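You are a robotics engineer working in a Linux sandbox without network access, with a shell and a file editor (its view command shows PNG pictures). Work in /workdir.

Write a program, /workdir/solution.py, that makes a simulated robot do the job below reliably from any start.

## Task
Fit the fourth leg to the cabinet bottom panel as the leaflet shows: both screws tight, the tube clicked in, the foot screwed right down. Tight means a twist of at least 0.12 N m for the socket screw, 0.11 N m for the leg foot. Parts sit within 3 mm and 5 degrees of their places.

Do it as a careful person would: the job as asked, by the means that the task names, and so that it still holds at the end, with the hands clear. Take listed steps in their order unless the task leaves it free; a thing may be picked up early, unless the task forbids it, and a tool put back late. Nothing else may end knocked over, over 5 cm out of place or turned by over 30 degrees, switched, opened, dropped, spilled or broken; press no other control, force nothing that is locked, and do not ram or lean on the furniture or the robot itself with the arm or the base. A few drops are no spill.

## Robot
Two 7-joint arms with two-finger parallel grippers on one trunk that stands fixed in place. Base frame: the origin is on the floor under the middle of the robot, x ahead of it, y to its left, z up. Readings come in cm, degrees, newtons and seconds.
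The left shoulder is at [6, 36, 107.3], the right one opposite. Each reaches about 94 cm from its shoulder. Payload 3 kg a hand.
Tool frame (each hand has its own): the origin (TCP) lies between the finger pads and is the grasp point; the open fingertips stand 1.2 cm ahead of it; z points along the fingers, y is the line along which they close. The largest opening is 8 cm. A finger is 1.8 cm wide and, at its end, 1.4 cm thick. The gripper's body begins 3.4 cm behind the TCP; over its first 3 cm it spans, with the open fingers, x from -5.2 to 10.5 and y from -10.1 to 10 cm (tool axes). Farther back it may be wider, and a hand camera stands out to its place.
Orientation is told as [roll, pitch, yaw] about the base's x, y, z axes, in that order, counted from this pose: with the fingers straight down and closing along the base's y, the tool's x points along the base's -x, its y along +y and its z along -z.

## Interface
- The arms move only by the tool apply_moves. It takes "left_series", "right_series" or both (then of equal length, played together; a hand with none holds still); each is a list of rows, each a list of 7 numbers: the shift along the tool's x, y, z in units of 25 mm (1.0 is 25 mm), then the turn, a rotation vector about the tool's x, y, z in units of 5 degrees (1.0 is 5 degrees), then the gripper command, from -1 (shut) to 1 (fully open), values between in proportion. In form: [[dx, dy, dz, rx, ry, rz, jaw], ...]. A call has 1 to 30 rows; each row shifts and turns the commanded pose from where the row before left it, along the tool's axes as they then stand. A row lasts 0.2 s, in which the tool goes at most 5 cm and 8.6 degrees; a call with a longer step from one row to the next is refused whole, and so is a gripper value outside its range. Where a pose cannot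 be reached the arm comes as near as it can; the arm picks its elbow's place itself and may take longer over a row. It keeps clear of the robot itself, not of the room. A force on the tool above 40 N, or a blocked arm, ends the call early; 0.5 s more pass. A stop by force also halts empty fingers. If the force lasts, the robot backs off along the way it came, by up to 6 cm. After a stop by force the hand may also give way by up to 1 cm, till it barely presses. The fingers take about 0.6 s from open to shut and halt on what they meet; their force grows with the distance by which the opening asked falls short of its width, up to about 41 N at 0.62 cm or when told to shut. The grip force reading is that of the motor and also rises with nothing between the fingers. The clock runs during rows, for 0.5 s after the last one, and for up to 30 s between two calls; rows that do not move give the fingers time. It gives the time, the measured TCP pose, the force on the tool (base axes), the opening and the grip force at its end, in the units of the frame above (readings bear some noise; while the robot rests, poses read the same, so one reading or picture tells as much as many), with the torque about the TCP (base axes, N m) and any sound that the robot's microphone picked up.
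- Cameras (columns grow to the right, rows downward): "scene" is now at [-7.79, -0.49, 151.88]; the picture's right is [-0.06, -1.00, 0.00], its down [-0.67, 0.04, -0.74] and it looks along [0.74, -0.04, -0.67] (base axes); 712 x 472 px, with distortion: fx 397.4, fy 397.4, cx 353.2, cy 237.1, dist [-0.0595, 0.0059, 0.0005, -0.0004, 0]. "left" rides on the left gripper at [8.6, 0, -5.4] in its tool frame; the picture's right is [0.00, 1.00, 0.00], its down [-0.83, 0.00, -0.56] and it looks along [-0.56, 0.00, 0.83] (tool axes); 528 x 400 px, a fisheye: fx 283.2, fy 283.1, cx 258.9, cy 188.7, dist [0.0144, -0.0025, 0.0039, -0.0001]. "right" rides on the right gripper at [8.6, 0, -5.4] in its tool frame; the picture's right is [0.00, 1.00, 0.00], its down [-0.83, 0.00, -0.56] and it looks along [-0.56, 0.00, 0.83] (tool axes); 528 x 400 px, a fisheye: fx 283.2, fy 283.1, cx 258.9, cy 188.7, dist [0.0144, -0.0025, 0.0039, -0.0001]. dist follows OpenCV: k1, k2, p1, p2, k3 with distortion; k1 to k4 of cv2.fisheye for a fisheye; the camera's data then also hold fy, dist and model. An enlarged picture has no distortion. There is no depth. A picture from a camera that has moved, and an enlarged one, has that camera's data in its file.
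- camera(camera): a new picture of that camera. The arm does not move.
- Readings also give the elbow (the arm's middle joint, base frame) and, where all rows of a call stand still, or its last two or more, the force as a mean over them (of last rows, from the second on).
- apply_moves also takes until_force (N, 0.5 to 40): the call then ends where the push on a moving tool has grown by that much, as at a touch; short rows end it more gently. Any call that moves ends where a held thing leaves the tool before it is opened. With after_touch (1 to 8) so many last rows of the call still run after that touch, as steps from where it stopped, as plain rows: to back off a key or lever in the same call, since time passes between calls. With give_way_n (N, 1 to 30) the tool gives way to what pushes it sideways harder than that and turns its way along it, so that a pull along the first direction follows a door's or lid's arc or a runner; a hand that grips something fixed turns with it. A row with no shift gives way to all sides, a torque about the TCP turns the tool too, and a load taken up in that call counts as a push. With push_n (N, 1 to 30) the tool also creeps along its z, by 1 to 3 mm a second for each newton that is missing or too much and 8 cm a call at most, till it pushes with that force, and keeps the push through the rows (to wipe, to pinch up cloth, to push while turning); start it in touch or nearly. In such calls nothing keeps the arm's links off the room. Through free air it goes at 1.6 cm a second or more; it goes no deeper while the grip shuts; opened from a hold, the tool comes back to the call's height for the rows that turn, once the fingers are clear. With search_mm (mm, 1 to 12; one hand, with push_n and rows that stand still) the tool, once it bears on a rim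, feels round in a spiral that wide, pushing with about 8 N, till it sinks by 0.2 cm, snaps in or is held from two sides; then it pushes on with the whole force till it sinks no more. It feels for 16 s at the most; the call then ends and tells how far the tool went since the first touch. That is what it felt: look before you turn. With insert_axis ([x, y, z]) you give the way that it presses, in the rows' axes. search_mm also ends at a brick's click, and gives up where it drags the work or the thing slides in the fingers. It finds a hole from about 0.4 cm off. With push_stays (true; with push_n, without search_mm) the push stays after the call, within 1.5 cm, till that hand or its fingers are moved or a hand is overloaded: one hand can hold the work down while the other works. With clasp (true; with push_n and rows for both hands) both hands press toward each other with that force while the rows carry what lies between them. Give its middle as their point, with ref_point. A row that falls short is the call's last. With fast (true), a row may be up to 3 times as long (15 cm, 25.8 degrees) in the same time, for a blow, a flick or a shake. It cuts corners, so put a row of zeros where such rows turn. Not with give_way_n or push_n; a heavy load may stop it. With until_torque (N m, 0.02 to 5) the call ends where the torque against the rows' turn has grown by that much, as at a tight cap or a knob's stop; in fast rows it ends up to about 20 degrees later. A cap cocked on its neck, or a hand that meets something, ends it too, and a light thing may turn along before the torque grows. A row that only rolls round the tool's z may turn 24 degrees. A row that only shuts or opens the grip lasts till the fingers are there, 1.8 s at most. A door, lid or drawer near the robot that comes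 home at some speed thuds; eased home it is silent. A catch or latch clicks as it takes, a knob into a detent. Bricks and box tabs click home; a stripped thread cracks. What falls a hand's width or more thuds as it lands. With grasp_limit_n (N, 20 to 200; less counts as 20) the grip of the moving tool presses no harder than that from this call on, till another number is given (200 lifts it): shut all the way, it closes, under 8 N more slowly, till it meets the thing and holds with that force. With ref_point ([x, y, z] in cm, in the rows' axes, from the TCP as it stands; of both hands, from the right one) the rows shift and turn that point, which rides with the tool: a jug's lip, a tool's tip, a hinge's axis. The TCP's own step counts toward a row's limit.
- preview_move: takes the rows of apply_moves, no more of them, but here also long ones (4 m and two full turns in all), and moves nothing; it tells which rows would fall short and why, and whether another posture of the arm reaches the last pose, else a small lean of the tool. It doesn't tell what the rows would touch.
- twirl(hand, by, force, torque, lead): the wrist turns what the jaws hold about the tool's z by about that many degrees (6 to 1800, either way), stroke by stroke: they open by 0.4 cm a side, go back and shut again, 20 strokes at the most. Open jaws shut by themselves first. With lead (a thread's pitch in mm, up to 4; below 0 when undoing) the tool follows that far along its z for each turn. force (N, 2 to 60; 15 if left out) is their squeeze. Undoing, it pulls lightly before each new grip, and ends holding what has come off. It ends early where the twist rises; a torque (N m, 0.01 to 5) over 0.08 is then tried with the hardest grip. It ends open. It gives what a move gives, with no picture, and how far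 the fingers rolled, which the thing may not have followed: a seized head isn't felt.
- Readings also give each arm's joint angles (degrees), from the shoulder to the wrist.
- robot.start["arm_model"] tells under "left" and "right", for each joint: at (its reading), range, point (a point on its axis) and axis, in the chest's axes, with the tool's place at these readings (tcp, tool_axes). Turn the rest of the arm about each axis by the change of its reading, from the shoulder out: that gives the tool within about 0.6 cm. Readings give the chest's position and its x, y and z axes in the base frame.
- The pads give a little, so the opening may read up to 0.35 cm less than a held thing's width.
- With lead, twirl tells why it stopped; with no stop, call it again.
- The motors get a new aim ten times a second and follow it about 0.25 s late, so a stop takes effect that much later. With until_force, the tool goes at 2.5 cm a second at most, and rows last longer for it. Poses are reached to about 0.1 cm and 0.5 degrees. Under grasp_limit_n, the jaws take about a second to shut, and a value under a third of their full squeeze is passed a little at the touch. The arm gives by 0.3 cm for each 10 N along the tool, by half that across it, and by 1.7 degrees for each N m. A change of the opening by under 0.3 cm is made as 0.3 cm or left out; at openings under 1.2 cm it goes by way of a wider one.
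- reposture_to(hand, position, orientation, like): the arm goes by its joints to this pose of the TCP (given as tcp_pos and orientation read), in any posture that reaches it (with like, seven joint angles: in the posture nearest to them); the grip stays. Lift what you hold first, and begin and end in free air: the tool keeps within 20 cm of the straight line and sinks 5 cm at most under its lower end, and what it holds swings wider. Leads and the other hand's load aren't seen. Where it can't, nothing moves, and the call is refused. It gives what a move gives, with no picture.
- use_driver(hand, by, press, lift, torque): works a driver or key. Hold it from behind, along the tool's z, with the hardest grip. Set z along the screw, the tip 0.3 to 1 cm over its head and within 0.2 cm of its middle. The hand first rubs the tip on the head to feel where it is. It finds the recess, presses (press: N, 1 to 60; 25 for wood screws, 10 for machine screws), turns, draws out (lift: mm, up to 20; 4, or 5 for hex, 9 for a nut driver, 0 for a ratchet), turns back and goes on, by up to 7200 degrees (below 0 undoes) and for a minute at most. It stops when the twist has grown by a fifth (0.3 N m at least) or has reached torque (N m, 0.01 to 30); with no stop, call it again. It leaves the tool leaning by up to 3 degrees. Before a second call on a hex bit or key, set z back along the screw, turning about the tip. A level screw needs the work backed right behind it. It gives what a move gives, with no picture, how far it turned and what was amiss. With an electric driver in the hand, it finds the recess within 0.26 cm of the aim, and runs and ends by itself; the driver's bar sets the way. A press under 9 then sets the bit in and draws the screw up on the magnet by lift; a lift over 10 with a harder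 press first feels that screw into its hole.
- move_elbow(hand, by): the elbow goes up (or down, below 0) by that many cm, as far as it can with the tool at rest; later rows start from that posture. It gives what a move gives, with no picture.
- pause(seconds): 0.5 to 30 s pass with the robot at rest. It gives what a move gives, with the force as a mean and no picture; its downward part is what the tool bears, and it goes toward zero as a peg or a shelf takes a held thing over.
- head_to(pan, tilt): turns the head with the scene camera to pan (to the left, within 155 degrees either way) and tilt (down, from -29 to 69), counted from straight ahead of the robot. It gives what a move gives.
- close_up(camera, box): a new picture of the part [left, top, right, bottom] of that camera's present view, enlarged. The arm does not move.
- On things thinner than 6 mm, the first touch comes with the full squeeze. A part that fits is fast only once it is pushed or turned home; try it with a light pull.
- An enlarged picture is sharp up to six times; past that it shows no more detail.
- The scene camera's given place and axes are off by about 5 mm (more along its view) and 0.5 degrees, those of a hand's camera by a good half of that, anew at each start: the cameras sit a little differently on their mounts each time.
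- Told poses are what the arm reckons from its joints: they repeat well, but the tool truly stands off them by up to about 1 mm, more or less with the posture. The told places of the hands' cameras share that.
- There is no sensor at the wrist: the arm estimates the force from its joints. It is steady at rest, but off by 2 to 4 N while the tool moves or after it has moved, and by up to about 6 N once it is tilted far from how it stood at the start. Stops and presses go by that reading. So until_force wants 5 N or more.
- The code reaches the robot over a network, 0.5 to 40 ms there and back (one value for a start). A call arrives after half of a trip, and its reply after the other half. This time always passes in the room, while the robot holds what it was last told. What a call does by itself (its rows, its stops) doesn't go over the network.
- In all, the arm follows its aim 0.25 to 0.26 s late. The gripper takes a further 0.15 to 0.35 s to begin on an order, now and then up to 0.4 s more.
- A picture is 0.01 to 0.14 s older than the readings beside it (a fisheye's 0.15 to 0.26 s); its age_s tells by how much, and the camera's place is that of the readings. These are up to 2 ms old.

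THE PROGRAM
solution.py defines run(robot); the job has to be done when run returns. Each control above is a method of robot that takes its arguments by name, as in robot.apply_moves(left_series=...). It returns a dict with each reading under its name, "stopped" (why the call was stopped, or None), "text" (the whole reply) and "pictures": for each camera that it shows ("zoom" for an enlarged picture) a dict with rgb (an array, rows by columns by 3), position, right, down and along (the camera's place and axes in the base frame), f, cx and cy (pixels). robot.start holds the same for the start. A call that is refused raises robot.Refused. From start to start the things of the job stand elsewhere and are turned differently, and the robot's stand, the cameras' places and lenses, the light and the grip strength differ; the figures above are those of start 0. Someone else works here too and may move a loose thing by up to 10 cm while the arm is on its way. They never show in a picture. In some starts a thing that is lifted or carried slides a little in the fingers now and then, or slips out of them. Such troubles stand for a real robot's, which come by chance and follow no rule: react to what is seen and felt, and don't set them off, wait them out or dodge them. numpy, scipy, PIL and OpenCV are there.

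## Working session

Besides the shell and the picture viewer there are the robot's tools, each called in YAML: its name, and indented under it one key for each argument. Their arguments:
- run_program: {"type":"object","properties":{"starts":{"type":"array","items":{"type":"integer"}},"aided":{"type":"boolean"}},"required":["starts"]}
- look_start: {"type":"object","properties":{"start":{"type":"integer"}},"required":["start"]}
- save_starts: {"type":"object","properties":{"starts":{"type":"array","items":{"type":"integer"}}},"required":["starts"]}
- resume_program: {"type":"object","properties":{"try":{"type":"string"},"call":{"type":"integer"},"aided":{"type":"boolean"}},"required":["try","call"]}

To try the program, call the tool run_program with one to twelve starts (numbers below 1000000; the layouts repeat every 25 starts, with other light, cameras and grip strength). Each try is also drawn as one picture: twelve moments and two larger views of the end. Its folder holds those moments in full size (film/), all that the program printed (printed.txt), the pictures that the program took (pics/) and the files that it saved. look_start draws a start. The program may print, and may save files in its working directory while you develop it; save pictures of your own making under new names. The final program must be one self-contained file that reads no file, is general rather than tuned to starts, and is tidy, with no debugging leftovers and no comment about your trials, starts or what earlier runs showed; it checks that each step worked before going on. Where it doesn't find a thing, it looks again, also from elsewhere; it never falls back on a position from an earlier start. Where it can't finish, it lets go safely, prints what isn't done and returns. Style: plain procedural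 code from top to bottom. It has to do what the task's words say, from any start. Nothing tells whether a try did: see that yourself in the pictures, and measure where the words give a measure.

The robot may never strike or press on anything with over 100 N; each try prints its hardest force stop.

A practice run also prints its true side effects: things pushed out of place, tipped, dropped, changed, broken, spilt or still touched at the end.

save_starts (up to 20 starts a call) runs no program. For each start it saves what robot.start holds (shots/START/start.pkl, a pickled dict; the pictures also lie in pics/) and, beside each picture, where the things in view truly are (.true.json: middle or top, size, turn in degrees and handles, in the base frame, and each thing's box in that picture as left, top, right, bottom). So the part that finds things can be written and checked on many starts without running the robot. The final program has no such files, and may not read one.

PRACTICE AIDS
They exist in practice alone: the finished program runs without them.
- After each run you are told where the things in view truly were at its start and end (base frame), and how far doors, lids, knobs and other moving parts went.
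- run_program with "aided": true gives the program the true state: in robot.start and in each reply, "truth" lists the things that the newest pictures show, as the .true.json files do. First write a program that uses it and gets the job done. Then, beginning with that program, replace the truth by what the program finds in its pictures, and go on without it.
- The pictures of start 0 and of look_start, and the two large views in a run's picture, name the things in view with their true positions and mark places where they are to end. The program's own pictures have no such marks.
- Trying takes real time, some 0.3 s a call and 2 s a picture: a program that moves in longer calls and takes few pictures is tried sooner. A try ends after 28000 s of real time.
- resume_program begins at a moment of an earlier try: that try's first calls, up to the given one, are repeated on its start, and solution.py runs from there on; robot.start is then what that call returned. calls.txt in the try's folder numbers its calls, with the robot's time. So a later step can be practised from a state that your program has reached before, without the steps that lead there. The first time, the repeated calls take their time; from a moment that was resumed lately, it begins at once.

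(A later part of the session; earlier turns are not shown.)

```bash
cd /workdir; cat src/f_job.py; cat dev/z_debug.py
```

```text
# ---------------------------------------------------------------- the job

SCREW_SET = -0.1                              # height of a screw's tip over the panel when it stands in its hole
SCREWS = list(zip(('first screw', 'second screw'), SCREW_HOLES))
PITCH, FOOT_TURN = 0.3, 1437                  # the foot's thread, and the turn from its start to its end
FOOT_TWIST = 0.14                             # in N m, with a margin over what is asked
FOOT_TURNS = []                               # the turns that the foot has been given
HAND_OVER = {}                                # the tools' poses when the driver changed hands


def find_things():
    survey()
    for name in loose(THINGS):
        ensure_known(name)
    align_head_camera()


def seat_strain(panel):
    """How far the left arm is from its limit when it works upright at the seat."""
    points = apply(panel @ SEAT, [(x, 0, z) for x in (-3.3, 3.3) for z in (2, 24)])
    return max(stretch('left', pointing(point)) for point in points) - REACH


def sweep(goal):
    """The panel's poses on a straight way to the goal."""
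    way = goal[:3, 3] - PLACES['panel'][:3, 3]
    return [shift(*way * share) @ PLACES['panel'] for share in (0.25, 0.5, 0.75, 1)]


def drag_panel(goal):
    """Slide the panel to the goal by a leg, best by one that runs ahead of its middle or behind it."""
    way = unit(apply(inv(PLACES['panel']), goal[:3, 3]))
    options = [(cost + abs(x * way[1] - y * way[0]) / 2, hand, grasp) for x, y in FITTED
               for cost, hand, grasp in grasps(['left'], (x, y, PANEL_TOP + LEG_HEIGHT - 0.6), LEANS[:5])]
    if not drag('panel', options, goal, find=lambda hand, name: None):
        raise Trouble('the left hand cannot take the panel')


def bring_panel():
    """If the seat is out of the left arm's reach, draw the panel nearer. The screwdriver may have to make room."""
    ensure_known('panel')
    if seat_strain(PLACES['panel']) < -1.2:
        return

    def in_the_way(goal, name, pose):
        return min(gaps(apply(pose, thing_skin(name)), SHAPES['panel'], panel).min() for panel in sweep(goal)) < 1.2

    def penalty(goal):
        if seat_strain(goal) > -2.7 or not on_table(outline(SHAPES['panel'], goal), -4).all():
            return np.inf
        crowding = max(12 - outline(SHAPES['panel'], goal)[:, 1].min(), 0) * (distance(goal, PLACES['panel']) > 4)
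        return crowding + sum((6 if name == 'screwdriver' else np.inf) for name, pose in PLACES.items()
                              if name != 'panel' and in_the_way(goal, name, pose))

    options = [(norm(way), shift(*way) @ PLACES['panel']) for way in grid((-24, 3), (-12, 13), 1.0)]
    _, goal = next(best_first(options, penalty), (0, None))
    if goal is None:
        raise Trouble('there is no room to bring the panel within reach')
    here = PLACES.get('screwdriver')
    if here is not None and in_the_way(goal, 'screwdriver', here):
        def extra_cost(spot):
            needed = -16 < middle(SHAPES['screwdriver'], spot)[1] < goal[1, 3]
            if spot[0, 3] > 74 or in_the_way(goal, 'screwdriver', spot):
                return np.inf
            return distance(spot, here) / 20 + 10 * needed

        carry('screwdriver', lambda: free_spots('screwdriver', (0, -45, 45, -90, 90), extra_cost))
    drag_panel(goal)
    sight_seat()


def join_panel(name, part_count):
    """From now on the thing is a part of the panel."""
    DONE.append(name)
    PLACES.pop(name, None)
    SHAPES['panel'] = SHAPES['panel'][:2 + 4 * len(FITTED)] + leg(*SEAT[:3, 3])[:part_count]


def seat_socket():
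    def goals():
        return [(0, seat()), (0, seat() @ turn(Z, 180))]

    ensure_known('panel')
    if not holds('left', 'socket'):
        fetch('socket', from_above('socket', (0, 12, -12, 24, -24)), goals())
    sight_seat()
    measure_load()
    _, pose = go_over('left', goals(), PEG + 1.5)
    settle('left', shift(z=PEG + 0.25) @ pose)
    move('left', shift(z=-0.8) @ pose, step=0.2, until_force=14)
    if tool('left')[2, 3] > pose[2, 3] + PEG / 2:
        feel_for_hole('left', 14, 4)
    if tool('left')[2, 3] > pose[2, 3] + 0.3:
        move('left', shift(z=3) @ tool('left'))
        raise Trouble('the pegs of the socket did not go in')
    release('left')
    join_panel('socket', 2)


def take_screw(stand):
    """Take a screw out of its block. Gives False if there is none left in it."""
    options = [(cost + 12 * grasp[0, 1] ** 2, hand, grasp) for cost, hand, grasp in from_above('screw')]
    for _ in range(2):
        if not holder('screw block'):
            ensure_known('screw block')
            PLACES['screw'] = PLACES['screw block'] @ shift(*stand)
            try:
                if take('screw', options, find=sight_screw):
                    return True
            except BlockEmpty:
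                return False
            finally:
                PLACES.pop('screw', None)
        carry('screw block', lambda: spots_for_left('screw block', np.add(SCREW_STANDS, GRIP_HEIGHT['screw'] * Z)))
    raise Trouble('the left hand cannot take a screw')


def stand_fallen_screw(stand):
    """Pinch a fallen screw aslant and stand it in its block again. If it is hemmed in, it is first laid in the open."""
    aslant = pinches(['left'], [(0, 0.58, 0)], [0], (-43, -38)) + pinches(['left'], [(0, 0.58, 0)], [180], [22])

    def open_spots():
        here = tool(holder('screw')) if holder('screw') else PLACES['screw']
        stance = STANCES['screw'][0]
        spots = [(0, PLACES['panel'] @ shift(*spot, PANEL_TOP) @ turn(Z, yaw) @ stance)
                 for spot in grid((-8, 9), (-8, 9), 4) for yaw in range(0, 360, 45)]
        spots += [(cost + 3, spot) for cost, spot in free_spots('screw', range(0, 360, 45), lambda goal: 0, stance)]
        spots = [(cost + distance(spot, here) / 5, spot) for cost, spot in spots
                 if stretch('left', pointing(spot[:3, 3])) < REACH and room(around(spot[:3, 3] + Z, [3, 3, 0]), ['screw']) > 0.9]
        return list(itertools.islice(best_first(spots, lambda spot: next(ranked_grasps('screw', spot, aslant), [np.inf])[0]), 60))

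    ensure_known('screw block')
    if not holder('screw'):
        find_fallen_screw()
    if holder('screw') or not take('screw', aslant, find=sight_fallen_screw):
        carry('screw', open_spots)
        if not take('screw', aslant, find=sight_fallen_screw):
            raise Trouble('the left hand cannot take the fallen screw')
    measure_load()
    lower_into(any_turn(sight_stand(stand)), 1.1, 5, 0.4)
    release('left')


def feel_screw(goal):
    """Feel whether a screw stands at the goal. One that has sunk in past the start of its thread is drawn up onto it."""
    pose = pointing(apply(goal, GRIP_HEIGHT['screw'] * Z), present_posture('left')[3])
    for depth in (0, 0.62):
        set_opening('left', 2.2)
        move('left', shift(z=-depth) @ pose, step=0.3, until_force=8)
        set_opening('left', 0, grasp_limit_n=20)
        if found := width_fits('left', 'screw'):
            break
    if found and depth:
        move('left', shift(z=0.3) @ pose, step=0.08, until_force=5)
    set_opening('left', 2.2)
    move('left', shift(z=6) @ pose, step=2)
    return found


def set_screws():
    """Stand both screws in their holes with the fingers."""
    for (screw, hole), stand in zip(SCREWS, SCREW_STANDS):
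        if screw in DONE:
            continue
        ensure_known('panel')
        if not (holds('left', 'screw') and HELD['left'][1][2, 2] < -0.9):
            if holder('screw') or not take_screw(stand):
                stand_fallen_screw(stand)
                if not take_screw(stand):
                    raise Trouble('the screw did not stay in its block')
        sight_seat()
        measure_load()
        goal = seat() @ shift(*hole) @ shift(z=SCREW_SET)
        try:
            lower_into(any_turn(goal), PLATE - SCREW_SET + 0.3, 5, 0.28)
            lose('left')
        except Trouble:
            # A screw that slips out right over its hole may be in it all the same.
            if 'left' in HELD or distance(tool('left'), goal) > 4:
                raise
        if not feel_screw(goal):
            raise Trouble(f'the {screw} does not stand in its hole')
        FALLEN.pop()
        DONE.append(screw)
        SHAPES['panel'].append(rod('any', 1.1, PANEL_TOP, PANEL_TOP + SCREW_SET + SCREW_LENGTH, *apply(SEAT, hole)[:2]))


def put_back(name):
    if name in HOMES:
        if not holder(name):
            ensure_known(name)
        carry(name, lambda: spots_near(name, HOMES[name]))
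        del HOMES[name]


def put_panel_back():
    """The panel may swing about the leg by which it is slid, so it is looked at afterwards."""
    if 'panel' in HOMES:
        ensure_known('panel')
        home = min((HOMES['panel'], HOMES['panel'] @ turn(Z, 180)), key=lambda home: turn_between(home, PLACES['panel']))
        drag_panel(home)
        survey()
        ensure_known('panel')
        if distance(PLACES['panel'], home) > 1.5 or abs(wrap(turn_between(PLACES['panel'], home), 180)) > 5:
            raise Trouble('the panel is not back in its place')
        del HOMES['panel']


def fetch_driver():
    """The right hand draws the driver from its block, from the side, and the left one takes it from behind."""
    if not holds('right', 'driver'):
        ensure_known('driver')
        ensure_known('tool block')
        sight_tool_block()
        options = [(abs(yaw) / 5, 'right', turn(Z, yaw) @ pointing((-1, 0, 14.6), 0, 62)) for yaw in range(-10, 21, 5)]
        if not take('driver', options, find=check_driver, rise=9):
            raise Trouble('the right hand cannot take the driver')
        HAND_OVER['drawn'] = tool('right')
    giving = pointing((69, 10, 103), 35, 62)
    taking = pointing(apply(giving @ HELD['right'][1], [0, 0, 19.8]), 35 - 180)
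    hand_over('right', giving, taking, 8)
    measure_load()
    HAND_OVER.update(right=giving, driver=taking @ HELD['left'][1])


def drive_screws():
    if not holds('left', 'driver'):
        fetch_driver()
    for screw, hole in SCREWS:
        if f'{screw} tight' not in DONE:
            ensure_known('panel')
            sight_seat()
            measure_load()
            head = seat() @ shift(*hole) @ shift(z=SCREW_SET + SCREW_LENGTH)
            _, pose = go_over('left', any_turn(shift(z=0.55) @ head), 2)
            settle('left', pose)
            reply = command('use_driver', hand='left', by=3600, press=15, lift=4)
            tip = (tool('left') @ HELD['left'][1])[2, 3]
            move('left', shift(z=4) @ tool('left'), step=1)
            if 'twist' not in (reply['stopped'] or '') or tip > head[2, 3] - 0.7:
                raise Trouble(f'the {screw} was not driven home: {reply["stopped"]}')
            DONE.append(f'{screw} tight')


def return_driver():
    """Hand the driver back as it was handed over, and lower it into its hole."""
    if 'driver' not in HOMES:
        return
    if holds('left', 'driver'):
        measure_load()
        hand_over('left', HAND_OVER['driver'] @ inv(HELD['left'][1]), HAND_OVER['right'], 8)
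    if not holds('right', 'driver'):
        raise Trouble('no hand holds the driver')
    drawn = HAND_OVER['drawn']
    go('right', drawn)
    settle('right', shift(z=-2) @ drawn)
    if move('right', shift(z=-4) @ drawn, step=0.3, until_force=7):
        feel_for_hole('right', 9, 10)
    move('right', shift(z=drawn[2, 3] - 9.3 - tool('right')[2, 3]) @ tool('right'), step=0.5, until_force=12)
    if tool('right')[2, 3] > drawn[2, 3] - 7.5:
        move('right', drawn, step=1)
        raise Trouble('the driver does not go into its block')
    release('right')
    PLACES['driver'] = HOMES.pop('driver')
    park('right')


def stand_tube_down():
    """The left hand has the tube by the wrong end. It stands it where the right hand can take it from the side."""
    def extra_cost(goal):
        near = room(around(goal[:3, 3] + [-3, -4, 0], [6, 6, 2]))
        return norm(goal[:2, 3] - (64, -4)) / 10 + 3 * (3 - near) if abs(goal[1, 3]) < 24 else np.inf

    set_down('left', free_spots('tube', range(0, 360, 45), extra_cost, STANCES['tube'][1] @ turn(Y, 180)))


def fetch_tube():
    """Get the tube into the left hand, by its countersunk end."""
    if not holds('right', 'tube'):
        if holds('left', 'tube'):
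            stand_tube_down()
        else:
            ensure_known('tube')
            face_tube()
        if PLACES['tube'][2, 2] > 0.5:
            return fetch('tube', from_above('tube'))
        # The left hand will come to the free end, so the camera may be on that side only where it leans well away.
        options = [option for option in side_grasps(['right'], -2.3, (110, 100, 120, 90, 80, 70))
                   if option[2][2, 0] < 0 or option[2][2, 2] > 0.1]
        if not (take('tube', options) or clear_away('tube') and take('tube', options)):
            raise Trouble('the right hand cannot take the tube')
    in_hand = HELD['right'][1]
    lean = angle_between(in_hand[:3, 2], -Z) / 2
    taking = pointing((62, 6, 94.5), -90, lean)
    givings = [taking @ inv(pointing((0, 0, GRIP_HEIGHT['tube']), yaw)) @ inv(in_hand) for yaw in np.arange(0, 360, 7.5)]
    hand_over('right', min(givings, key=lambda giving: giving[2, 2]), taking, 7)


def press_home():
    """Press what the left hand grips straight down with 30 N. Gives True if it is heard to snap in."""
    rows = rows_along('left', [shift(z=-0.1 * row) @ tool('left') for row in range(1, 21)])
    return 'snap' in follow('left', rows, until_force=max(30 - READINGS['left_force'][2], 10)).get('heard', '')


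def click_tube():
    ensure_known('panel')
    if not holds('left', 'tube') or HELD['left'][1][2, 2] > 0:
        fetch_tube()
    sight_seat()
    measure_load()
    lower_into(any_turn(seat() @ shift(z=PLATE + TUBE_LENGTH / 2 + 0.4)), BOSS - PLATE, 10, 0.6, feel=True)
    if not press_home():
        move('left', shift(z=5) @ tool('left'), step=0.5)
        HELD['left'] = 'tube', HELD['left'][1] @ turn(Y, 180)
        raise Trouble('the tube did not click in')
    release('left')
    join_panel('tube', 3)


def set_foot():
    """Stand the foot on the start of its thread."""
    ensure_known('panel')
    if not holds('left', 'foot'):
        fetch('foot', from_above('foot'))
    sight_seat()
    measure_load()
    lower_into(any_turn(seat() @ shift(z=LEG_HEIGHT - FOOT_HEIGHT + FOOT_TURN * PITCH / 360)), 0.9, 6, 0.25)
    del HELD['left']
    set_opening('left', 6.2)
    join_panel('foot', 4)


def come_to_foot():
    """Bring the open fingers about the foot, with the tool on the leg's axis. Gives the tool's pose."""
    height = LEG_HEIGHT - FOOT_HEIGHT + GRIP_HEIGHT['foot'] + max(FOOT_TURN - sum(FOOT_TURNS), 0) * PITCH / 360
    if norm(tool('left')[:3, 3] - apply(seat(), height * Z)) > 1:
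        OPENING['left'] = GRIPS['foot'][0]
        sight_seat()
        go_to_any('left', view_poses(apply(seat(), height * Z), (0, 0, 6), leans=(0,)))
    unwind = np.clip(-90 - READINGS['left_joint angles'][6], 0, 90)
    pose = pointing(apply(seat(), height * Z), present_posture('left')[3] + unwind)
    settle('left', pose)
    return pose


def twist_foot(pose, angle):
    """Turn the foot slowly by a small angle and let go. Gives the twist that the wrist lost in letting go."""
    move('left', pose @ turn(Z, -angle))
    set_opening('left', 0, grasp_limit_n=20)
    if not width_fits('left', 'foot'):
        raise Trouble('the left hand did not get hold of the foot')
    gripped = tool('left')
    poses = [pose @ turn(Z, -rest) for rest in np.linspace(angle, 0, 11)[1:]]
    held = follow('left', rows_along('left', poses + [pose] * 2), until_torque=0.35)['left_moment'][2]
    FOOT_TURNS.append(turn_vector(inv(gripped) @ tool('left'))[2])
    return held - set_opening('left', 5.9)['left_moment'][2]


def screw_foot():
    """Twirl the foot most of the way. Then go on in small steps, as a knock at the end would twist the tube out."""
    ensure_known('panel')
    come_to_foot()
    for _ in range(4):
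        if (rest := FOOT_TURN - 55 - sum(FOOT_TURNS)) > 10:
            reply = command('twirl', hand='left', by=min(rest, 800), force=20, lead=10 * PITCH)
            FOOT_TURNS.append(reply['fingers rolled'])
    set_opening('left', 5.9)
    pose = come_to_foot()
    twists, tight = [0.0], False
    while len(twists) < 40 and not tight:
        twists.append(twist_foot(pose, np.clip(abs(FOOT_TURN - sum(FOOT_TURNS)) / 2, 2.5, 14)))
        # The readings scatter, so those before the thread's end have to be the higher to count.
        tight = np.mean(twists[-2:]) > FOOT_TWIST + 0.012 * np.clip(FOOT_TURN - 3 - sum(FOOT_TURNS), 0, 15)
    set_opening('left', GRIPS['foot'][0])
    move('left', shift(z=6) @ pose)
    if not tight or sum(FOOT_TURNS) < FOOT_TURN - 120:
        raise Trouble('the foot is not screwed right down')


def recover():
    """After trouble: see what the hands still hold, get them clear, and check where everything is."""
    for hand in SIDE:
        if hand in HELD and not width_fits(hand, HELD[hand][0]):
            lose(hand)
        if tool(hand)[2, 3] < TABLE + 20:
            move(hand, shift(z=5) @ tool(hand), step=1)
    survey()


def attempt(step):
    """Do a step; after trouble, try it again from what is then seen. Gives True if it is done."""
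    troubles = []
    while len(troubles) < 16 and all(troubles.count(text) < 4 or 'slipped' in text for text in troubles):
        try:
            if troubles:
                recover()
            step()
            return True
        except Trouble as trouble:
            troubles.append(str(trouble))
            print('Trouble:', trouble)
    return False


def empty_hands():
    """Put down what the hands hold, wherever there is room."""
    for hand, (name, in_hand) in list(HELD.items()):
        here = tool(hand) @ in_hand
        stances = {'driver': shift(z=1) @ turn(Y, 60), 'tube': STANCES['tube'][1] @ turn(Y, 180 * (here[2, 2] < 0))}
        set_down(hand, free_spots(name, range(0, 360, 45), lambda goal: distance(goal, here) / 20,
                                  stances.get(name, STANCES.get(name, [LEVEL])[0])))


# Each step: what it is called, what does it, and whether the later work depends on it.
STEPS = [
    ('find the things', find_things, True),
    ('bring the panel within reach', bring_panel, True),
    ('measure the seat', calibrate_hand_camera, True),
    ('seat the socket', seat_socket, True),
    ('stand the screws in their holes', set_screws, True),
    ('put the screw block back', lambda: put_back('screw block'), False),
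    ('drive the screws', drive_screws, True),
    ('put the driver back', return_driver, False),
    ('click the tube in', click_tube, True),
    ('stand the foot on its thread', set_foot, True),
    ('screw the foot down', screw_foot, True),
    ('put the parts block back', lambda: put_back('parts block'), False),
    ('put the panel back', put_panel_back, False),
    ('put the screwdriver back', lambda: put_back('screwdriver'), False),
]


def start(robot):
    READINGS.update(robot.start, robot=robot)
    for hand in SIDE:
        LENSES[hand] = robot.start['pictures'][hand]
        MOUNTS[hand] = inv(tool(hand)) @ camera_pose(LENSES[hand])
    command('head_to', pan=0, tilt=42)
    LENSES['scene'] = command('camera', camera='scene')['pictures']['scene']


def run(robot):
    start(robot)
    undone, stuck = [], False
    for name, step, needed in STEPS:
        if (stuck and needed) or not attempt(step):
            undone.append(name)
            stuck = stuck or needed
            if step is not drive_screws:
                attempt(empty_hands)
    for hand in SIDE:
        attempt(lambda: park(hand))
    print('Not done: ' + '; '.join(undone) if undone else 'The leg is fitted.')


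# ======== development harness
import pickle, traceback, base64, time
np.set_printoptions(precision=2, suppress=True, linewidth=220)
_N = {'calls': 0, 'truth': [], 'replies': []}
_KEYS = 'PLACES HELD HOMES DONE EDGES FAULTS MOUNTS LENSES OPENING HAND_OVER FOOT_TURNS FALLEN'.split()
_NAMES = {'panel': 'cabinet bottom panel', 'driver': 'electric cross screwdriver', 'tool block': 'tool block', 'parts block': 'leg parts block',
          'screw block': 'screw block', 'screwdriver': 'cross screwdriver', 'socket': 'leg socket', 'foot': 'leg foot', 'tube': 'leg tube', 'screw': 'socket screw'}
def _log(*a):
    with open('log.txt', 'a') as f: f.write(' '.join(map(str, a)) + '\n')
def _state():
    s = {k: globals()[k] for k in _KEYS}
    s['LENSES'] = {c: {k: (v.shape if k == 'rgb' else v) for k, v in l.items()} for c, l in LENSES.items()}
    s['panel'] = SHAPES['panel'][14:]; s['READINGS'] = {k: v for k, v in READINGS.items() if k.startswith(('left_', 'right_', 'time'))}
    return pickle.dumps(s)
def _restore(b):
    s = pickle.loads(b)
    for k in _KEYS:
        o = globals()[k]; o.clear(); o.extend(s.get(k, [])) if isinstance(o, list) else o.update(s.get(k, {}))
    for l in LENSES.values(): l['rgb'] = np.zeros(l['rgb'], np.uint8)
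    SHAPES['panel'] = (SHAPES['panel'][:14] + leg(*SEAT[:3, 3]))[:s['panel']] if isinstance(s['panel'], int) else SHAPES['panel'][:14] + s['panel']; READINGS.update(s['READINGS'])
def _err(name, pose):
    ts = [t for t in _N['truth'] if t['name'] == _NAMES.get(name)]
    if not ts: return ''
    c = apply(pose, [0, 0, .85]) if name == 'socket' else middle(SHAPES[name], pose)
    t = min(ts, key=lambda t: norm(c - t['centre']))
    return f"{name} err {c - t['centre']} tilt {angle_between(pose[:3, 2], Z):.1f}/{t.get('tilt')} yaw {wrap(heading(pose[:3, 0]) - t.get('yaw', 0), 180):.1f}"
_command = command
_DROPS = {}; _RNG = []; _PLAN = {}; _DROP_P = [1.0]; _DROP_ROWS = [22]
def _inject(k):
    h = 'left' if 'left_series' in k else 'right'
    rows = k[h + '_series']
    if not _RNG: _RNG.append(np.random.default_rng(int(abs(LENSES['scene']['f']) * 1000) + _N['calls']))
    for x in SIDE:
        if x not in HELD: _PLAN.pop(x, None)
    if h not in HELD or len(k) > 1 or not _DROPS.get(HELD[h][0]) or OTHER[h] in HELD: return None
    if h not in _PLAN: _PLAN[h] = _RNG[0].integers(1, _DROP_ROWS[0] if h == 'left' and HELD[h][0] in GRIP_HEIGHT else 16) if _RNG[0].random() < _DROP_P[0] else 1e9
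    if len(rows) < 3 or _PLAN[h] >= len(rows): _PLAN[h] -= len(rows); return None
    n = int(max(_PLAN.pop(h), 0)); _DROPS[HELD[h][0]] -= 1
    jaw = min(width(h) + 0.6, 8) / 4 - 1
    still = [0, 0, 0, 0, 0, 0]
    rows = rows[:max(n - 1, 0)] + [r[:6] + [jaw] for r in (rows + [still] * 3)[max(n - 1, 0):n + 3]] + [still + [jaw], still + [-1]]
    return {h + '_series': rows[-30:]}
def command(name, **k):
    k2 = _inject(k) if name == 'apply_moves' else None
    r = _command(name, **(k2 or k)); _N['calls'] += 1
    if k2: r['stopped'] = 'INJECTED: the held thing left the tool'
    if 'truth' in r and r.get('pictures'): _N['truth'] = r['truth']
    _N['replies'].append((_N['calls'], name, k, {a: ({c: {x: y for x, y in p.items() if x != 'rgb'} for c, p in b.items()} if a == 'pictures' else b) for a, b in r.items() if a != 'text'}, _state() if name == 'close_up' else None))
    fr = '>'.join(f.name for f in traceback.extract_stack()[:-1] if f.name in globals() and f.name not in ('run', 'attempt', 'follow', '_run') and f.name[0] != '_')
    h = k.get('hand') or ('left' if 'left_series' in k else 'right' if 'right_series' in k else None)
    if name != 'pause' and (name != 'preview_move' or len(r) > 4 and any('short' in x for x in r)):
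        s = f"{_N['calls']} t{READINGS['time_s']:.0f} {fr} {name if name != 'apply_moves' else ''}"
        if h and name != 'preview_move': s += f" {h[0].upper()} {np.array(READINGS[h + '_tcp_pos'])} {np.round(READINGS[h + '_orientation']).astype(int)} F{np.round(READINGS[h + '_force']).astype(int)} w{width(h)} j{np.round(READINGS[h + '_joint angles'])[[2, 4, 5, 6]].astype(int)}"
        s += ''.join(f" |{x}: {str(r[x])[:110]}" for x in r if (x in ('heard', 'turned', 'fingers rolled') or 'reach' in x or 'short' in x or 'went' in x or x == 'stopped') and r[x])
        _log(s)
    return r
def _watch(fn, after):
    f = globals()[fn]
    def _w(*a, **k):
        r = f(*a, **k); after(r, *a, **k); return r
    globals()[fn] = _w
_watch('notice', lambda r, *a: [_log('  # seen', _err(n, PLACES[n])) for n in r[0]])
_watch('sight_screw', lambda r, *a: _log('  # screw', _err('screw', PLACES['screw'])))
_watch('spot_screw', lambda r, *a: _log('  # spot', r[1] and '%.2f %s %.0f %s' % (r[1], r[0][:3, 3], heading(r[0][:3, 2]), _err('screw', r[0])), [(t['centre'], t['tilt']) for t in _N['truth'] if t['name'] == 'socket screw']))
_watch('feel_screw', lambda r, *a: _log('  # felt', r))
_watch('find_tip', lambda r, *a: _log('  # tip contrast %.3f' % r[1], [r[0] - t['pivot'] for t in _N['truth'] if t['name'].endswith('screwdriver shaft')]))
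_watch('fit_tube_end', lambda r, *a: _log('  # tube end %.3f' % r))
_watch('twist_foot', lambda r, p, a: _log('  # twist %.1f %.3f %.1f' % (a, r, sum(FOOT_TURNS))))
_watch('fit_outline', lambda r, *a: _log('  # outline share %.2f' % r[1]))
_watch('sight_holes', lambda r: _log('  # seat', seat()[:3, 3], '%.2f' % heading(seat()[:3, 0])))
_watch('sight_seat', lambda r, *a: _log('  # seat', seat()[:3, 3], '%.2f' % heading(seat()[:3, 0]), _err('socket', seat()) if 'socket' in DONE else ''))
_watch('measure_load', lambda r: _log('  # load', HELD['left'][1][:3, 3], HELD['left'][1][:3, 2], _err(HELD['left'][0], tool('left') @ HELD['left'][1])))
_watch('calibrate_hand_camera', lambda r: _log('  # fault', FAULTS['left'][:3, 3], turn_vector(FAULTS['left']), seat()[:3, 3]))
STEPS[2] = STEPS[2][0], calibrate_hand_camera, True
_print = print
def print(*a): _print(f"[{_N['calls']}]", *a); _log('  #!', *a)
_attempt = attempt
def attempt(step):
    names = [n for n, s, _ in STEPS if s is step]
    if names:
        _log('#STEP', names[0], 'call', _N['calls']); open(f"state_{_N['calls']}_{_ALL.index(names[0])}.pkl", 'wb').write(_state())
    return _attempt(step)
_ALL = [n for n, *_ in STEPS]
_run = run
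def run(robot):
    global start
    if _RESUME:
        _N['calls'] = _RESUME[0]
        def start(robot): _restore(base64.b64decode(_RESUME[2])); READINGS['robot'] = robot
    STEPS[:] = STEPS[_RESUME[1] if _RESUME else 0:_LAST]
    try: _run(robot)
    except Exception: print(traceback.format_exc()[-900:])
    pickle.dump(_N['replies'], open('replies.pkl', 'wb'))
```

```bash
cd /workdir; ls runs | tail -20; ls dev; cat dev/lg.sh dev/tr.py dev/mkstate.py dev/build.py dev/ed.py; for s in 131 134 137; do echo == $s; cat runs/040_start$s/printed.txt | cut -c1-140; done
```

```text
035_start123
035_start124
035_start125
035_start127
035_start128
035_start129
035_start130
036_start118
037_start131
037_start132
037_start133
037_start134
038_start134
039_start134
040_start131
040_start132
040_start134
040_start135
040_start136
040_start137
b.sh
build.py
data.py
e1.py
e10.py
e11.py
e12.py
e13.py
e14.py
e2.py
e3.py
e4.py
e5.py
e6.py
e7.py
e8.py
e9.py
ed.py
ik.py
lg.sh
lib.py
lib0.py
m1.py
mkstate.py
mock.py
ortho.py
p1.py
plot.py
sheet.py
t1.py
t10.py
t11.py
t12.py
t13.py
t14.py
t15.py
t16.py
t17.py
t18.py
t2.py
t3.py
t4.py
t5.py
t6.py
t7.py
t8.py
t9.py
tr.py
v1.py
v2.py
v2b.py
v3.py
worlds.pkl
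x1.py
x2.py
z_debug.py
zs.py
#!/bin/bash
# lg.sh run [from call] [to call] : compact log
awk -v a=${2:-0} -v b=${3:-99999} '{ if ($1 ~ /^[0-9]+$/) n=$1; if (n>=a && n<=b) print }' $1/log.txt | grep -v "settle>move" | sed -e 's/the commanded pose.*//; s/stopped in row/row/; s/ (\(left\|right\) hand)//; s/the force on the tool changed by as much as was asked/TOUCH/; s/  */ /g; s/\([0-9]\) t\([0-9]*\) [a-z_>]*>\([a-z_]*>[a-z_]*>[a-z_]*\)/\1 t\2 \3/' | cut -c1-${W:-170}
"""tr.py run name from to: truth of a thing over the calls"""
import sys,pickle,glob
run=glob.glob('/workdir/runs/'+sys.argv[1].replace('/','_start'))[0]; last=None
for n,name,k,r,s in pickle.load(open(run+'/replies.pkl','rb')):
    if int(sys.argv[3])<=n<=int(sys.argv[4]) and 'truth' in r:
        t=[(t['centre'],t.get('yaw'),t.get('tilt')) for t in r['truth'] if any(t['name']==x for x in sys.argv[2].split(','))]
        if t!=last and t: print(n,name,t)
        last=t
"""mkstate.py run call stepindex -> state file at the last close_up at or before call"""
import sys,pickle,glob
run=glob.glob('/workdir/runs/'+sys.argv[1].replace('/','_start'))[0]
n,s=[(x[0],x[4]) for x in pickle.load(open(run+'/replies.pkl','rb')) if x[4] and x[0]<=int(sys.argv[2])][-1]
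f=f'{run}/state_{n}_{sys.argv[3]}.pkl'; open(f,'wb').write(s); print(f)
"""build.py [last step count] [state pickle]  -> solution.py with harness;  build.py final -> clean"""
import sys,glob,base64,re,os
src=''.join(open(f).read() for f in sorted(glob.glob('/workdir/src/[a-f]_*.py')))
a=sys.argv[1:]
if a!=['final']:
    res=None
    if len(a)>1: c,i=map(int,re.findall(r'\d+',os.path.basename(a[1]))); res=(c,i,base64.b64encode(open(a[1],'rb').read()).decode())
    src+=open('/workdir/dev/z_debug.py').read()+f"_LAST = {a[0] if a else 99}\n_RESUME = {res!r}\n"
compile(src,'s','exec'); open('/workdir/solution.py','w').write(src)
def ed(f,a,b,n=1):
    p=[x for x in __import__('glob').glob('/workdir/src/*.py') if x.split('/')[-1].startswith(f)][0] if '/' not in f else f
    s=open(p).read(); assert s.count(a)==n,(s.count(a),a); open(p,'w').write(s.replace(a,b))

def between(f,a,b,new):
    import glob
    p=glob.glob(f'/workdir/src/{f}_*.py')[0]; s=open(p).read(); i=s.index(a); j=s.index(b,i) if b else len(s)
    open(p,'w').write(s[:i]+new+s[j:])
== 131
[81] Trouble: the screw slipped out of the left hand
[106] Trouble: the screw slipped out of the left hand
[196] Trouble: the screw does not go in
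[200] Trouble: the left hand cannot take the screw to its place
[201] Trouble: the left hand cannot take the screw to its place
[202] Trouble: the left hand cannot take the screw to its place
[203] Trouble: the left hand cannot take the screw to its place
[203] Trouble: the left hand cannot take the screw to its place
[204] Trouble: the left hand cannot take the screw to its place
[205] Trouble: the left hand cannot take the screw to its place
[206] Trouble: the left hand cannot take the screw to its place
[223] Not done: stand the screws in their holes; drive the screws
== 134
[23] Trouble: the screwdriver slipped out of the left hand
[152] Trouble: the screw slipped out of the left hand
[175] Trouble: the screw slipped out of the left hand
[255] Trouble: the screw does not go in
[259] Trouble: the left hand cannot take the screw to its place
[260] Trouble: the left hand cannot take the screw to its place
[261] Trouble: the left hand cannot take the screw to its place
[262] Trouble: the left hand cannot take the screw to its place
[286] Not done: stand the screws in their holes; drive the screws
== 137
[51] Trouble: the socket slipped out of the left hand
[52] Trouble: stopped in row 1 (left hand): the held thing left the tool; the commanded pose is now the measured one
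[83] Trouble: the pegs of the socket did not go in
[135] Trouble: the screw slipped out of the left hand
[160] Trouble: the screw slipped out of the left hand
[184] Trouble: no hand can move the screw
[200] Trouble: no hand can move the screw
[216] Trouble: no hand can move the screw
[233] Trouble: no hand can move the screw
[252] Not done: stand the screws in their holes; drive the screws
```

```bash
cd /workdir; for f in runs/*/log.txt; do grep -H "left the tool" $f | grep -v INJECTED | sed -e 's/runs\///; s/\/log.txt:/ /; s/ |stopped.*//' | awk '{print $1,$2,$3,$4,$5,$6,$7,$8}' | cut -c1-150; done | sort -k1,1 | awk '!s[substr($1,5) $2]++'; grep -h "slipped" runs/0[0-3][0-9]*/printed.txt | sed 's/\[[0-9]*\] //' | sort | uniq -c
```

```text
024_start106 111 t120 set_screws>sight_seat>go_to_any>travel L [79.23 23.75 86.85]
024_start106 65 t69 set_screws>take_screw>carry>lift>take>move L [78.26 1.69 81.12]
025_start106 240 t342 click_tube>fetch_tube>hand_over>go>travel R [ 79.46 -16.36
028_start111 64 t66 set_screws>take_screw>carry>set_down>go_over>travel L [76.78 -3.9 84.16]
031_start115 80 t96 seat_socket>go_over>travel L [81.23 43.43 83.12]
031_start116 186 t224 put_back>carry>set_down>go_over>travel R [66.57 -3.73 85.76]
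031_start116 215 t261 put_back>carry>set_down>go_over>travel R [61.95 15.22 78.8
031_start116 23 t32 bring_panel>carry>lift>take>move R [61.9 15.07 79.7
031_start116 87 t116 seat_socket>sight_seat>go_to_any>travel L [77.16 42.31 89.12]
031_start117 330 t464 set_foot>fetch>carry>lift>take>move R [ 64.16 -40.1
034_start116 275 t378 return_driver>go>travel R [ 78.07 -5.65
036_start118 #! Trouble: stopped in row 6 (left
036_start118 155 t159 move L [73.71 11.5 81.17]
036_start118 170 t177 move L [73.76 11.46 81.22]
036_start118 188 t197 sight_seat>go_to_any>travel L [73.79 10.87 86.76]
036_start118 203 t215 move L [73.83 10.95 81.32]
036_start118 219 t234 move L [74.08 10.73 81.34]
037_start133 37 t40 seat_socket>fetch>take>move L [62.36 -2.64 82.92]
037_start133 82 t98 set_screws>take_screw>carry>set_down>go_over>travel R [71.44 3.79 78.34]
040_start134 23 t29 bring_panel>carry>set_down>go_over>travel L [64.63 48.96 78.59]
040_start137 #! Trouble: stopped in row 1 (left
040_start137 51 t52 seat_socket>go_over>travel L [72.72 12.42 80.23]
040_start137 52 t53 recover>move L [72.74 12.41 80.97]
      1 T the driver slipped out of the right hand
      6 T the screw slipped out of the left hand
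      1 Trouble: the foot slipped out of the right hand
      2 Trouble: the screw block slipped out of the left hand
      1 Trouble: the screw block slipped out of the right hand
      7 Trouble: the screw slipped out of the left hand
      3 Trouble: the screwdriver slipped out of the right hand
      3 Trouble: the socket slipped out of the left hand
      1 Trouble: the tube slipped out of the right hand
```

```bash
cd /workdir; sed -n 146,166p src/b_vision.py; grep -n "FALLEN" src/*.py; cat dev/lib.py | head -80
```

```text
    def votes(part, pose, spots):
        pixels = project(view, spots[:, None] + apply(pose, part['inner']))
        inside = np.all((pixels >= 0) & (pixels <= limit), axis=-1)
        pixels = np.clip(pixels, 0, limit).astype(int)
        return evidence[part['colour']][pixels[..., 1], pixels[..., 0]] * inside

    fits = []
    for stance, spots in rests:
        spots = spots[np.mean(votes(main, stance, spots) > 0, axis=1) > 0.15]
        tries = []
        for yaw in range(0, 360, 12) if len(spots) else ():
            pose = turn(Z, yaw) @ stance
            scores = np.hstack([votes(part, pose, spots) for part in parts]).mean(1)
            tries += [shift(*spot) @ pose for spot in spots[np.argsort(-scores)[:4]]]
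        chosen = []
        for pose in sorted(tries, key=lambda pose: -agreement(view, evidence, SHAPES[name], pose)[0]):
            if len(chosen) < 4 and all(distance(pose, other) > 3 or turn_between(pose, other) > 40 for other in chosen):
                chosen.append(pose)
        fits += [refine_standing(view, evidence, name, pose) for pose in chosen]
    return max(fits, default=(None, -1.0), key=lambda fit: agreement(view, evidence, SHAPES[name], fit[0])[0])
src/b_vision.py:309:FALLEN = []                                   # the points where a screw has left the hand
src/c_motion.py:165:        FALLEN.append(middle(SHAPES[name], tool(hand) @ in_hand))
src/d_looking.py:309:    points = FALLEN[:-4:-1] + [PLACES['screw block'][:3, 3]]
src/d_looking.py:325:                    FALLEN.append(point)
src/f_job.py:183:        FALLEN.pop()
import glob,pickle,sys
exec(''.join(open(f).read() for f in sorted(glob.glob('/workdir/src/[a-f]_*.py'))))
np.set_printoptions(precision=2, suppress=True, linewidth=200)
import re,json,os
def restore(b):
    s=pickle.loads(b)
    for k in 'PLACES HELD HOMES DONE EDGES FAULTS MOUNTS LENSES OPENING HAND_OVER FALLEN'.split():
        o=globals()[k]; o.clear(); o.extend(s.get(k,[])) if isinstance(o,list) else o.update(s.get(k,{}))
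    for l in LENSES.values(): l['rgb']=np.zeros(l['rgb'],np.uint8)
    SHAPES['panel']=(SHAPES['panel'][:14]+leg(*SEAT[:3,3]))[:s['panel']] if isinstance(s['panel'],int) else SHAPES['panel'][:14]+s['panel']; READINGS.update(s['READINGS'])
_cache={}
def shots(run):
    """call number -> (function chain, args, reply with rgb loader, state)"""
    run=run if run.startswith('/') else glob.glob('/workdir/runs/'+run.replace('/','_start'))[0]
    if run not in _cache:
        R=[x for x in pickle.load(open(run+'/replies.pkl','rb')) if x[4]]
        chain={int(l.split()[0]):l.split()[2] for l in open(run+'/log.txt') if re.match(r'\d+ t.* close_up',l)}
        files=sorted(glob.glob(run+'/pics/*_zoom.png'),key=lambda f:int(f.split('/')[-1].split('_')[0]))[-len(R):]
        _cache[run]={n:(chain[n],k,r,s,f) for (n,_,k,r,s),f in zip(R,files)}
    return _cache[run]
def replay(run,call):
    """restore the state at this close_up and make command() serve its picture"""
    global command
    chain,k,r,s,f=shots(run)[call]; restore(s)
    pic=dict(r['pictures']['zoom'],rgb=cv2.imread(f)[...,::-1].copy())
    def command(name,**a): return {'pictures':{'zoom':pic},'stopped':None}
    return k['camera'],pic,r.get('truth',[])
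def draw(pic,view,parts,pose,col=(0,255,0),im=None,gain=1):
    im=np.clip(pic['rgb'][...,::-1]*float(gain),0,255).astype(np.uint8) if im is None else im
    for p in parts:
        h=cv2.convexHull(np.round(project(view,apply(pose,p['outline']))*16).astype(np.int32)); cv2.polylines(im,[h],True,col,1,cv2.LINE_AA,4)
    return im
def sheet(ims,cols=4,w=380,out='/workdir/my/a.png'):
    t=[]
    for im in ims:
        s=w/max(im.shape[:2]); im=cv2.resize(im,None,fx=s,fy=s,interpolation=cv2.INTER_AREA); c=np.zeros((w,w,3),np.uint8); c[:im.shape[0],:im.shape[1]]=im[:w,:w]; t.append(c)
    while len(t)%cols: t.append(t[0]*0)
    cv2.imwrite(out,np.vstack([np.hstack(t[i:i+cols]) for i in range(0,len(t),cols)]))
def label(im,s): cv2.putText(im,str(s),(4,22),0,.7,(0,255,255),2); return im
```

```bash
cd /workdir; W=150 dev/lg.sh runs/040_start134 150 256 | grep -v "travel L\|close_up" | cut -c1-150 | head -90
```

```text
150 t183 take_screw>take>move L [71.15 -0.71 82.72] [ 0 0 -59] F[1 0 1] w0.99 j[ 10 -10 54 -25]
 #! Trouble: the screw slipped out of the left hand
153 t188 recover>move L [73.56 6.68 97.94] [ 0 0 -59] F[0 2 0] w0.0 j[ 11 -8 67 -32]
 # seen screw block err [-0.05 0.02 0. ] tilt 0.0/0 yaw 0.4
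 # screw screw err [-0.06 0.04 0.05] tilt 0.0/0 yaw 1.2
 # seen screw block err [-0.06 -0.01 0. ] tilt 0.0/0 yaw 0.5
 # screw screw err [-0.04 0.02 0.05] tilt 0.0/0 yaw 1.2
170 t205 take>grip>move L [71.48 4.17 79.23] [ 0 0 -93] F[0 0 1] w3.1 j[ 10 -11 48 -61]
171 t207 take>grip>move L [71.48 4.05 78.62] [ 0 0 -93] F[0 0 1] w3.1 j[ 10 -11 47 -61]
172 t209 take>grip>set_opening L [71.48 4.08 78.61] [ 0 0 -93] F[0 0 0] w0.99 j[ 10 -11 48 -62]
173 t210 take_screw>take>move L [71.43 4.1 82.68] [ 0 0 -93] F[0 1 1] w0.99 j[ 11 -11 51 -62]
 #! Trouble: the screw slipped out of the left hand
176 t215 recover>move L [74.95 15.99 97.8 ] [ 0 0 -92] F[ 0 1 -1] w0.0 j[ 11 -7 64 -72]
 # seen screw block err [-0.06 -0.01 0. ] tilt 0.0/0 yaw 0.5
 # outline share 0.00
 # outline share 0.00
 # outline share 0.00
 # outline share 0.00
 # outline share 0.00
 # outline share 0.00
 # outline share 0.00
 # outline share 0.00
 # outline share 0.00
 # outline share 0.00
 # outline share 0.25
 # outline share 0.21
 # outline share 0.33
 # outline share 0.21
 # spot 0.18 [79.02 21.36 76.64] -61 screw err [ 6.71 15.66 -0.58] tilt 80.0/79 yaw 32.5 [([72.8, 4.8, 77.4], 79), ([80.9, 2.7, 74.4], 80)]
 # outline share 0.00
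 # outline share 0.00
 # outline share 0.00
 # outline share 0.00
 # outline share 0.00
 # outline share 0.00
 # outline share 0.00
 # outline share 0.00
 # outline share 0.00
 # outline share 0.00
 # outline share 0.00
 # outline share 0.00
 # outline share 0.00
 # outline share 0.00
 # outline share 0.58
 # outline share 0.00
 # outline share 0.29
 # outline share 0.41
 # outline share 0.00
 # outline share 0.43
 # spot 0.42 [79.85 2.82 74.24] -8 screw err [-0.03 -0.02 0.02] tilt 80.0/80 yaw 57.1 [([72.8, 4.8, 77.4], 79), ([80.9, 2.7, 74.4], 80)]
 # outline share 0.40
 # outline share 0.81
 # spot 0.63 [79.8 2.83 74.24] -9 screw err [-0.08 -0.03 0.02] tilt 80.0/80 yaw 56.1 [([72.8, 4.8, 77.4], 79), ([80.9, 2.7, 74.4], 80)]
 # outline share 0.43
 # outline share 0.77
 # spot 0.52 [79.79 2.83 74.24] -9 screw err [-0.09 -0.02 0.02] tilt 80.0/80 yaw 56.4 [([72.8, 4.8, 77.4], 79), ([80.9, 2.7, 74.4], 80)]
203 t246 take>grip>move L [81.18 2.59 75.85] [ 0 20 -174] F[2 1 2] w3.1 j[ 16 -38 40 -128]
204 t248 take>grip>move L [81.43 2.56 75.47] [ 0 20 -174] F[1 0 2] w3.1 j[ 16 -38 41 -129]
205 t250 take>grip>set_opening L [81.42 2.53 75.48] [ 0 20 -174] F[1 1 1] w0.99 j[ 16 -38 41 -129]
206 t251 lift>take>move L [81.46 2.55 79.46] [ 0 20 -174] F[0 0 1] w0.99 j[ 16 -37 42 -129]
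209 t255 carry>set_down>move L [65.58 3.73 75.47] [ 0 20 -165] F[0 1 2] w0.97 j[ 8 -50 24 -95] |stopped: row 7: TOUCH; 
210 t256 set_down>release>set_opening L [65.58 3.73 75.47] [ 0 20 -165] F[0 1 1] w1.87 j[ 8 -50 24 -95]
211 t257 set_down>release>move L [63.54 3.18 81.06] [ 0 20 -165] F[1 0 0] w1.87 j[ 11 -48 27 -96]
 # outline share 0.24
 # outline share 0.62
 # spot 0.50 [63.79 3.76 74.24] 1 screw err [-0.18 -0.03 0.02] tilt 80.0/80 yaw 56.8 [([72.8, 4.8, 77.4], 79), ([65.0, 3.8, 74.4], 80)]
219 t264 take>grip>move L [65.86 3.78 75.87] [ 0 -22 -179] F[0 1 1] w3.08 j[ 30 -19 73 -145]
220 t266 take>grip>move L [65.69 3.79 75.5 ] [ 0 -22 -179] F[1 1 2] w3.1 j[ 30 -19 72 -145]
221 t268 take>grip>set_opening L [65.69 3.77 75.49] [ 0 -22 -179] F[1 1 4] w0.97 j[ 30 -19 72 -145]
222 t269 stand_fallen_screw>take>move L [65.7 3.81 79.41] [ 0 -22 -179] F[ 0 2 -1] w0.97 j[ 31 -18 74 -145]
 # outline share 0.52
 # load [-1.38 0.11 1.79] [ 0.86 -0.02 -0.5 ] screw err [-0.1 -0.14 0.15] tilt 59.9/54 yaw 19.3
234 t281 stand_fallen_screw>lower_into>move L [70.31 -1.17 79.21] [ -2 60 -149] F[0 0 1] w0.97 j[-10 -73 53 -51] |stopped: row 4: TOUCH; 
235 t282 stand_fallen_screw>lower_into>move L [70.31 -1.15 79.35] [ -2 60 -149] F[0 1 0] w0.97 j[-10 -73 53 -51]
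237 t284 stand_fallen_screw>lower_into>move L [70.36 -1.21 79.2 ] [ -2 60 -148] F[ 2 0 -1] w0.97 j[ -9 -73 52 -51] |stopped: row 5: TOUCH; 
238 t285 stand_fallen_screw>lower_into>move L [70.37 -1.18 79.41] [ -2 60 -148] F[ 2 0 -1] w0.97 j[ -9 -73 52 -51]
240 t287 stand_fallen_screw>lower_into>move L [70.28 -1.32 79.19] [ -2 60 -148] F[1 0 0] w0.97 j[ -9 -72 53 -51] |stopped: row 4: TOUCH; 
241 t288 stand_fallen_screw>lower_into>move L [70.3 -1.29 79.41] [ -2 60 -148] F[1 0 0] w0.97 j[ -9 -72 53 -51]
245 t291 stand_fallen_screw>lower_into>move L [70.45 -1.24 79.2 ] [ -2 60 -149] F[ 2 -1 1] w0.97 j[ -9 -73 53 -51] |stopped: row 5: TOUCH; 
246 t292 stand_fallen_screw>lower_into>move L [70.45 -1.22 79.36] [ -2 60 -149] F[2 0 0] w0.97 j[ -9 -73 53 -51]
248 t294 stand_fallen_screw>lower_into>move L [70.25 -1.14 79.19] [ -2 60 -149] F[2 0 0] w0.97 j[-10 -73 53 -51] |stopped: row 5: TOUCH; 
249 t295 stand_fallen_screw>lower_into>move L [70.26 -1.14 79.4 ] [ -2 60 -149] F[ 1 0 -1] w0.97 j[-10 -73 53 -51]
251 t297 stand_fallen_screw>lower_into>move L [70.39 -1.16 79.19] [ -1 60 -148] F[ 2 -1 0] w0.97 j[-10 -73 52 -51] |stopped: row 4: TOUCH; 
252 t298 stand_fallen_screw>lower_into>move L [70.38 -1.15 79.4 ] [ -1 60 -148] F[2 0 0] w0.97 j[-10 -73 52 -51]
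254 t300 stand_fallen_screw>lower_into>move L [70.29 -1.2 79.2 ] [ -2 60 -149] F[ 1 -1 1] w0.97 j[-10 -73 53 -51] |stopped: row 3: TOUCH; 
255 t300 stand_fallen_screw>lower_into>move L [70.27 -1.19 79.4 ] [ -2 60 -149] F[ 2 -1 0] w0.97 j[-10 -73 53 -51]
 #! Trouble: the screw does not go in
256 t302 recover>move L [70.26 -1.24 84.36] [ -2 60 -149] F[1 1 0] w0.97 j[ -9 -72 54 -54]
```

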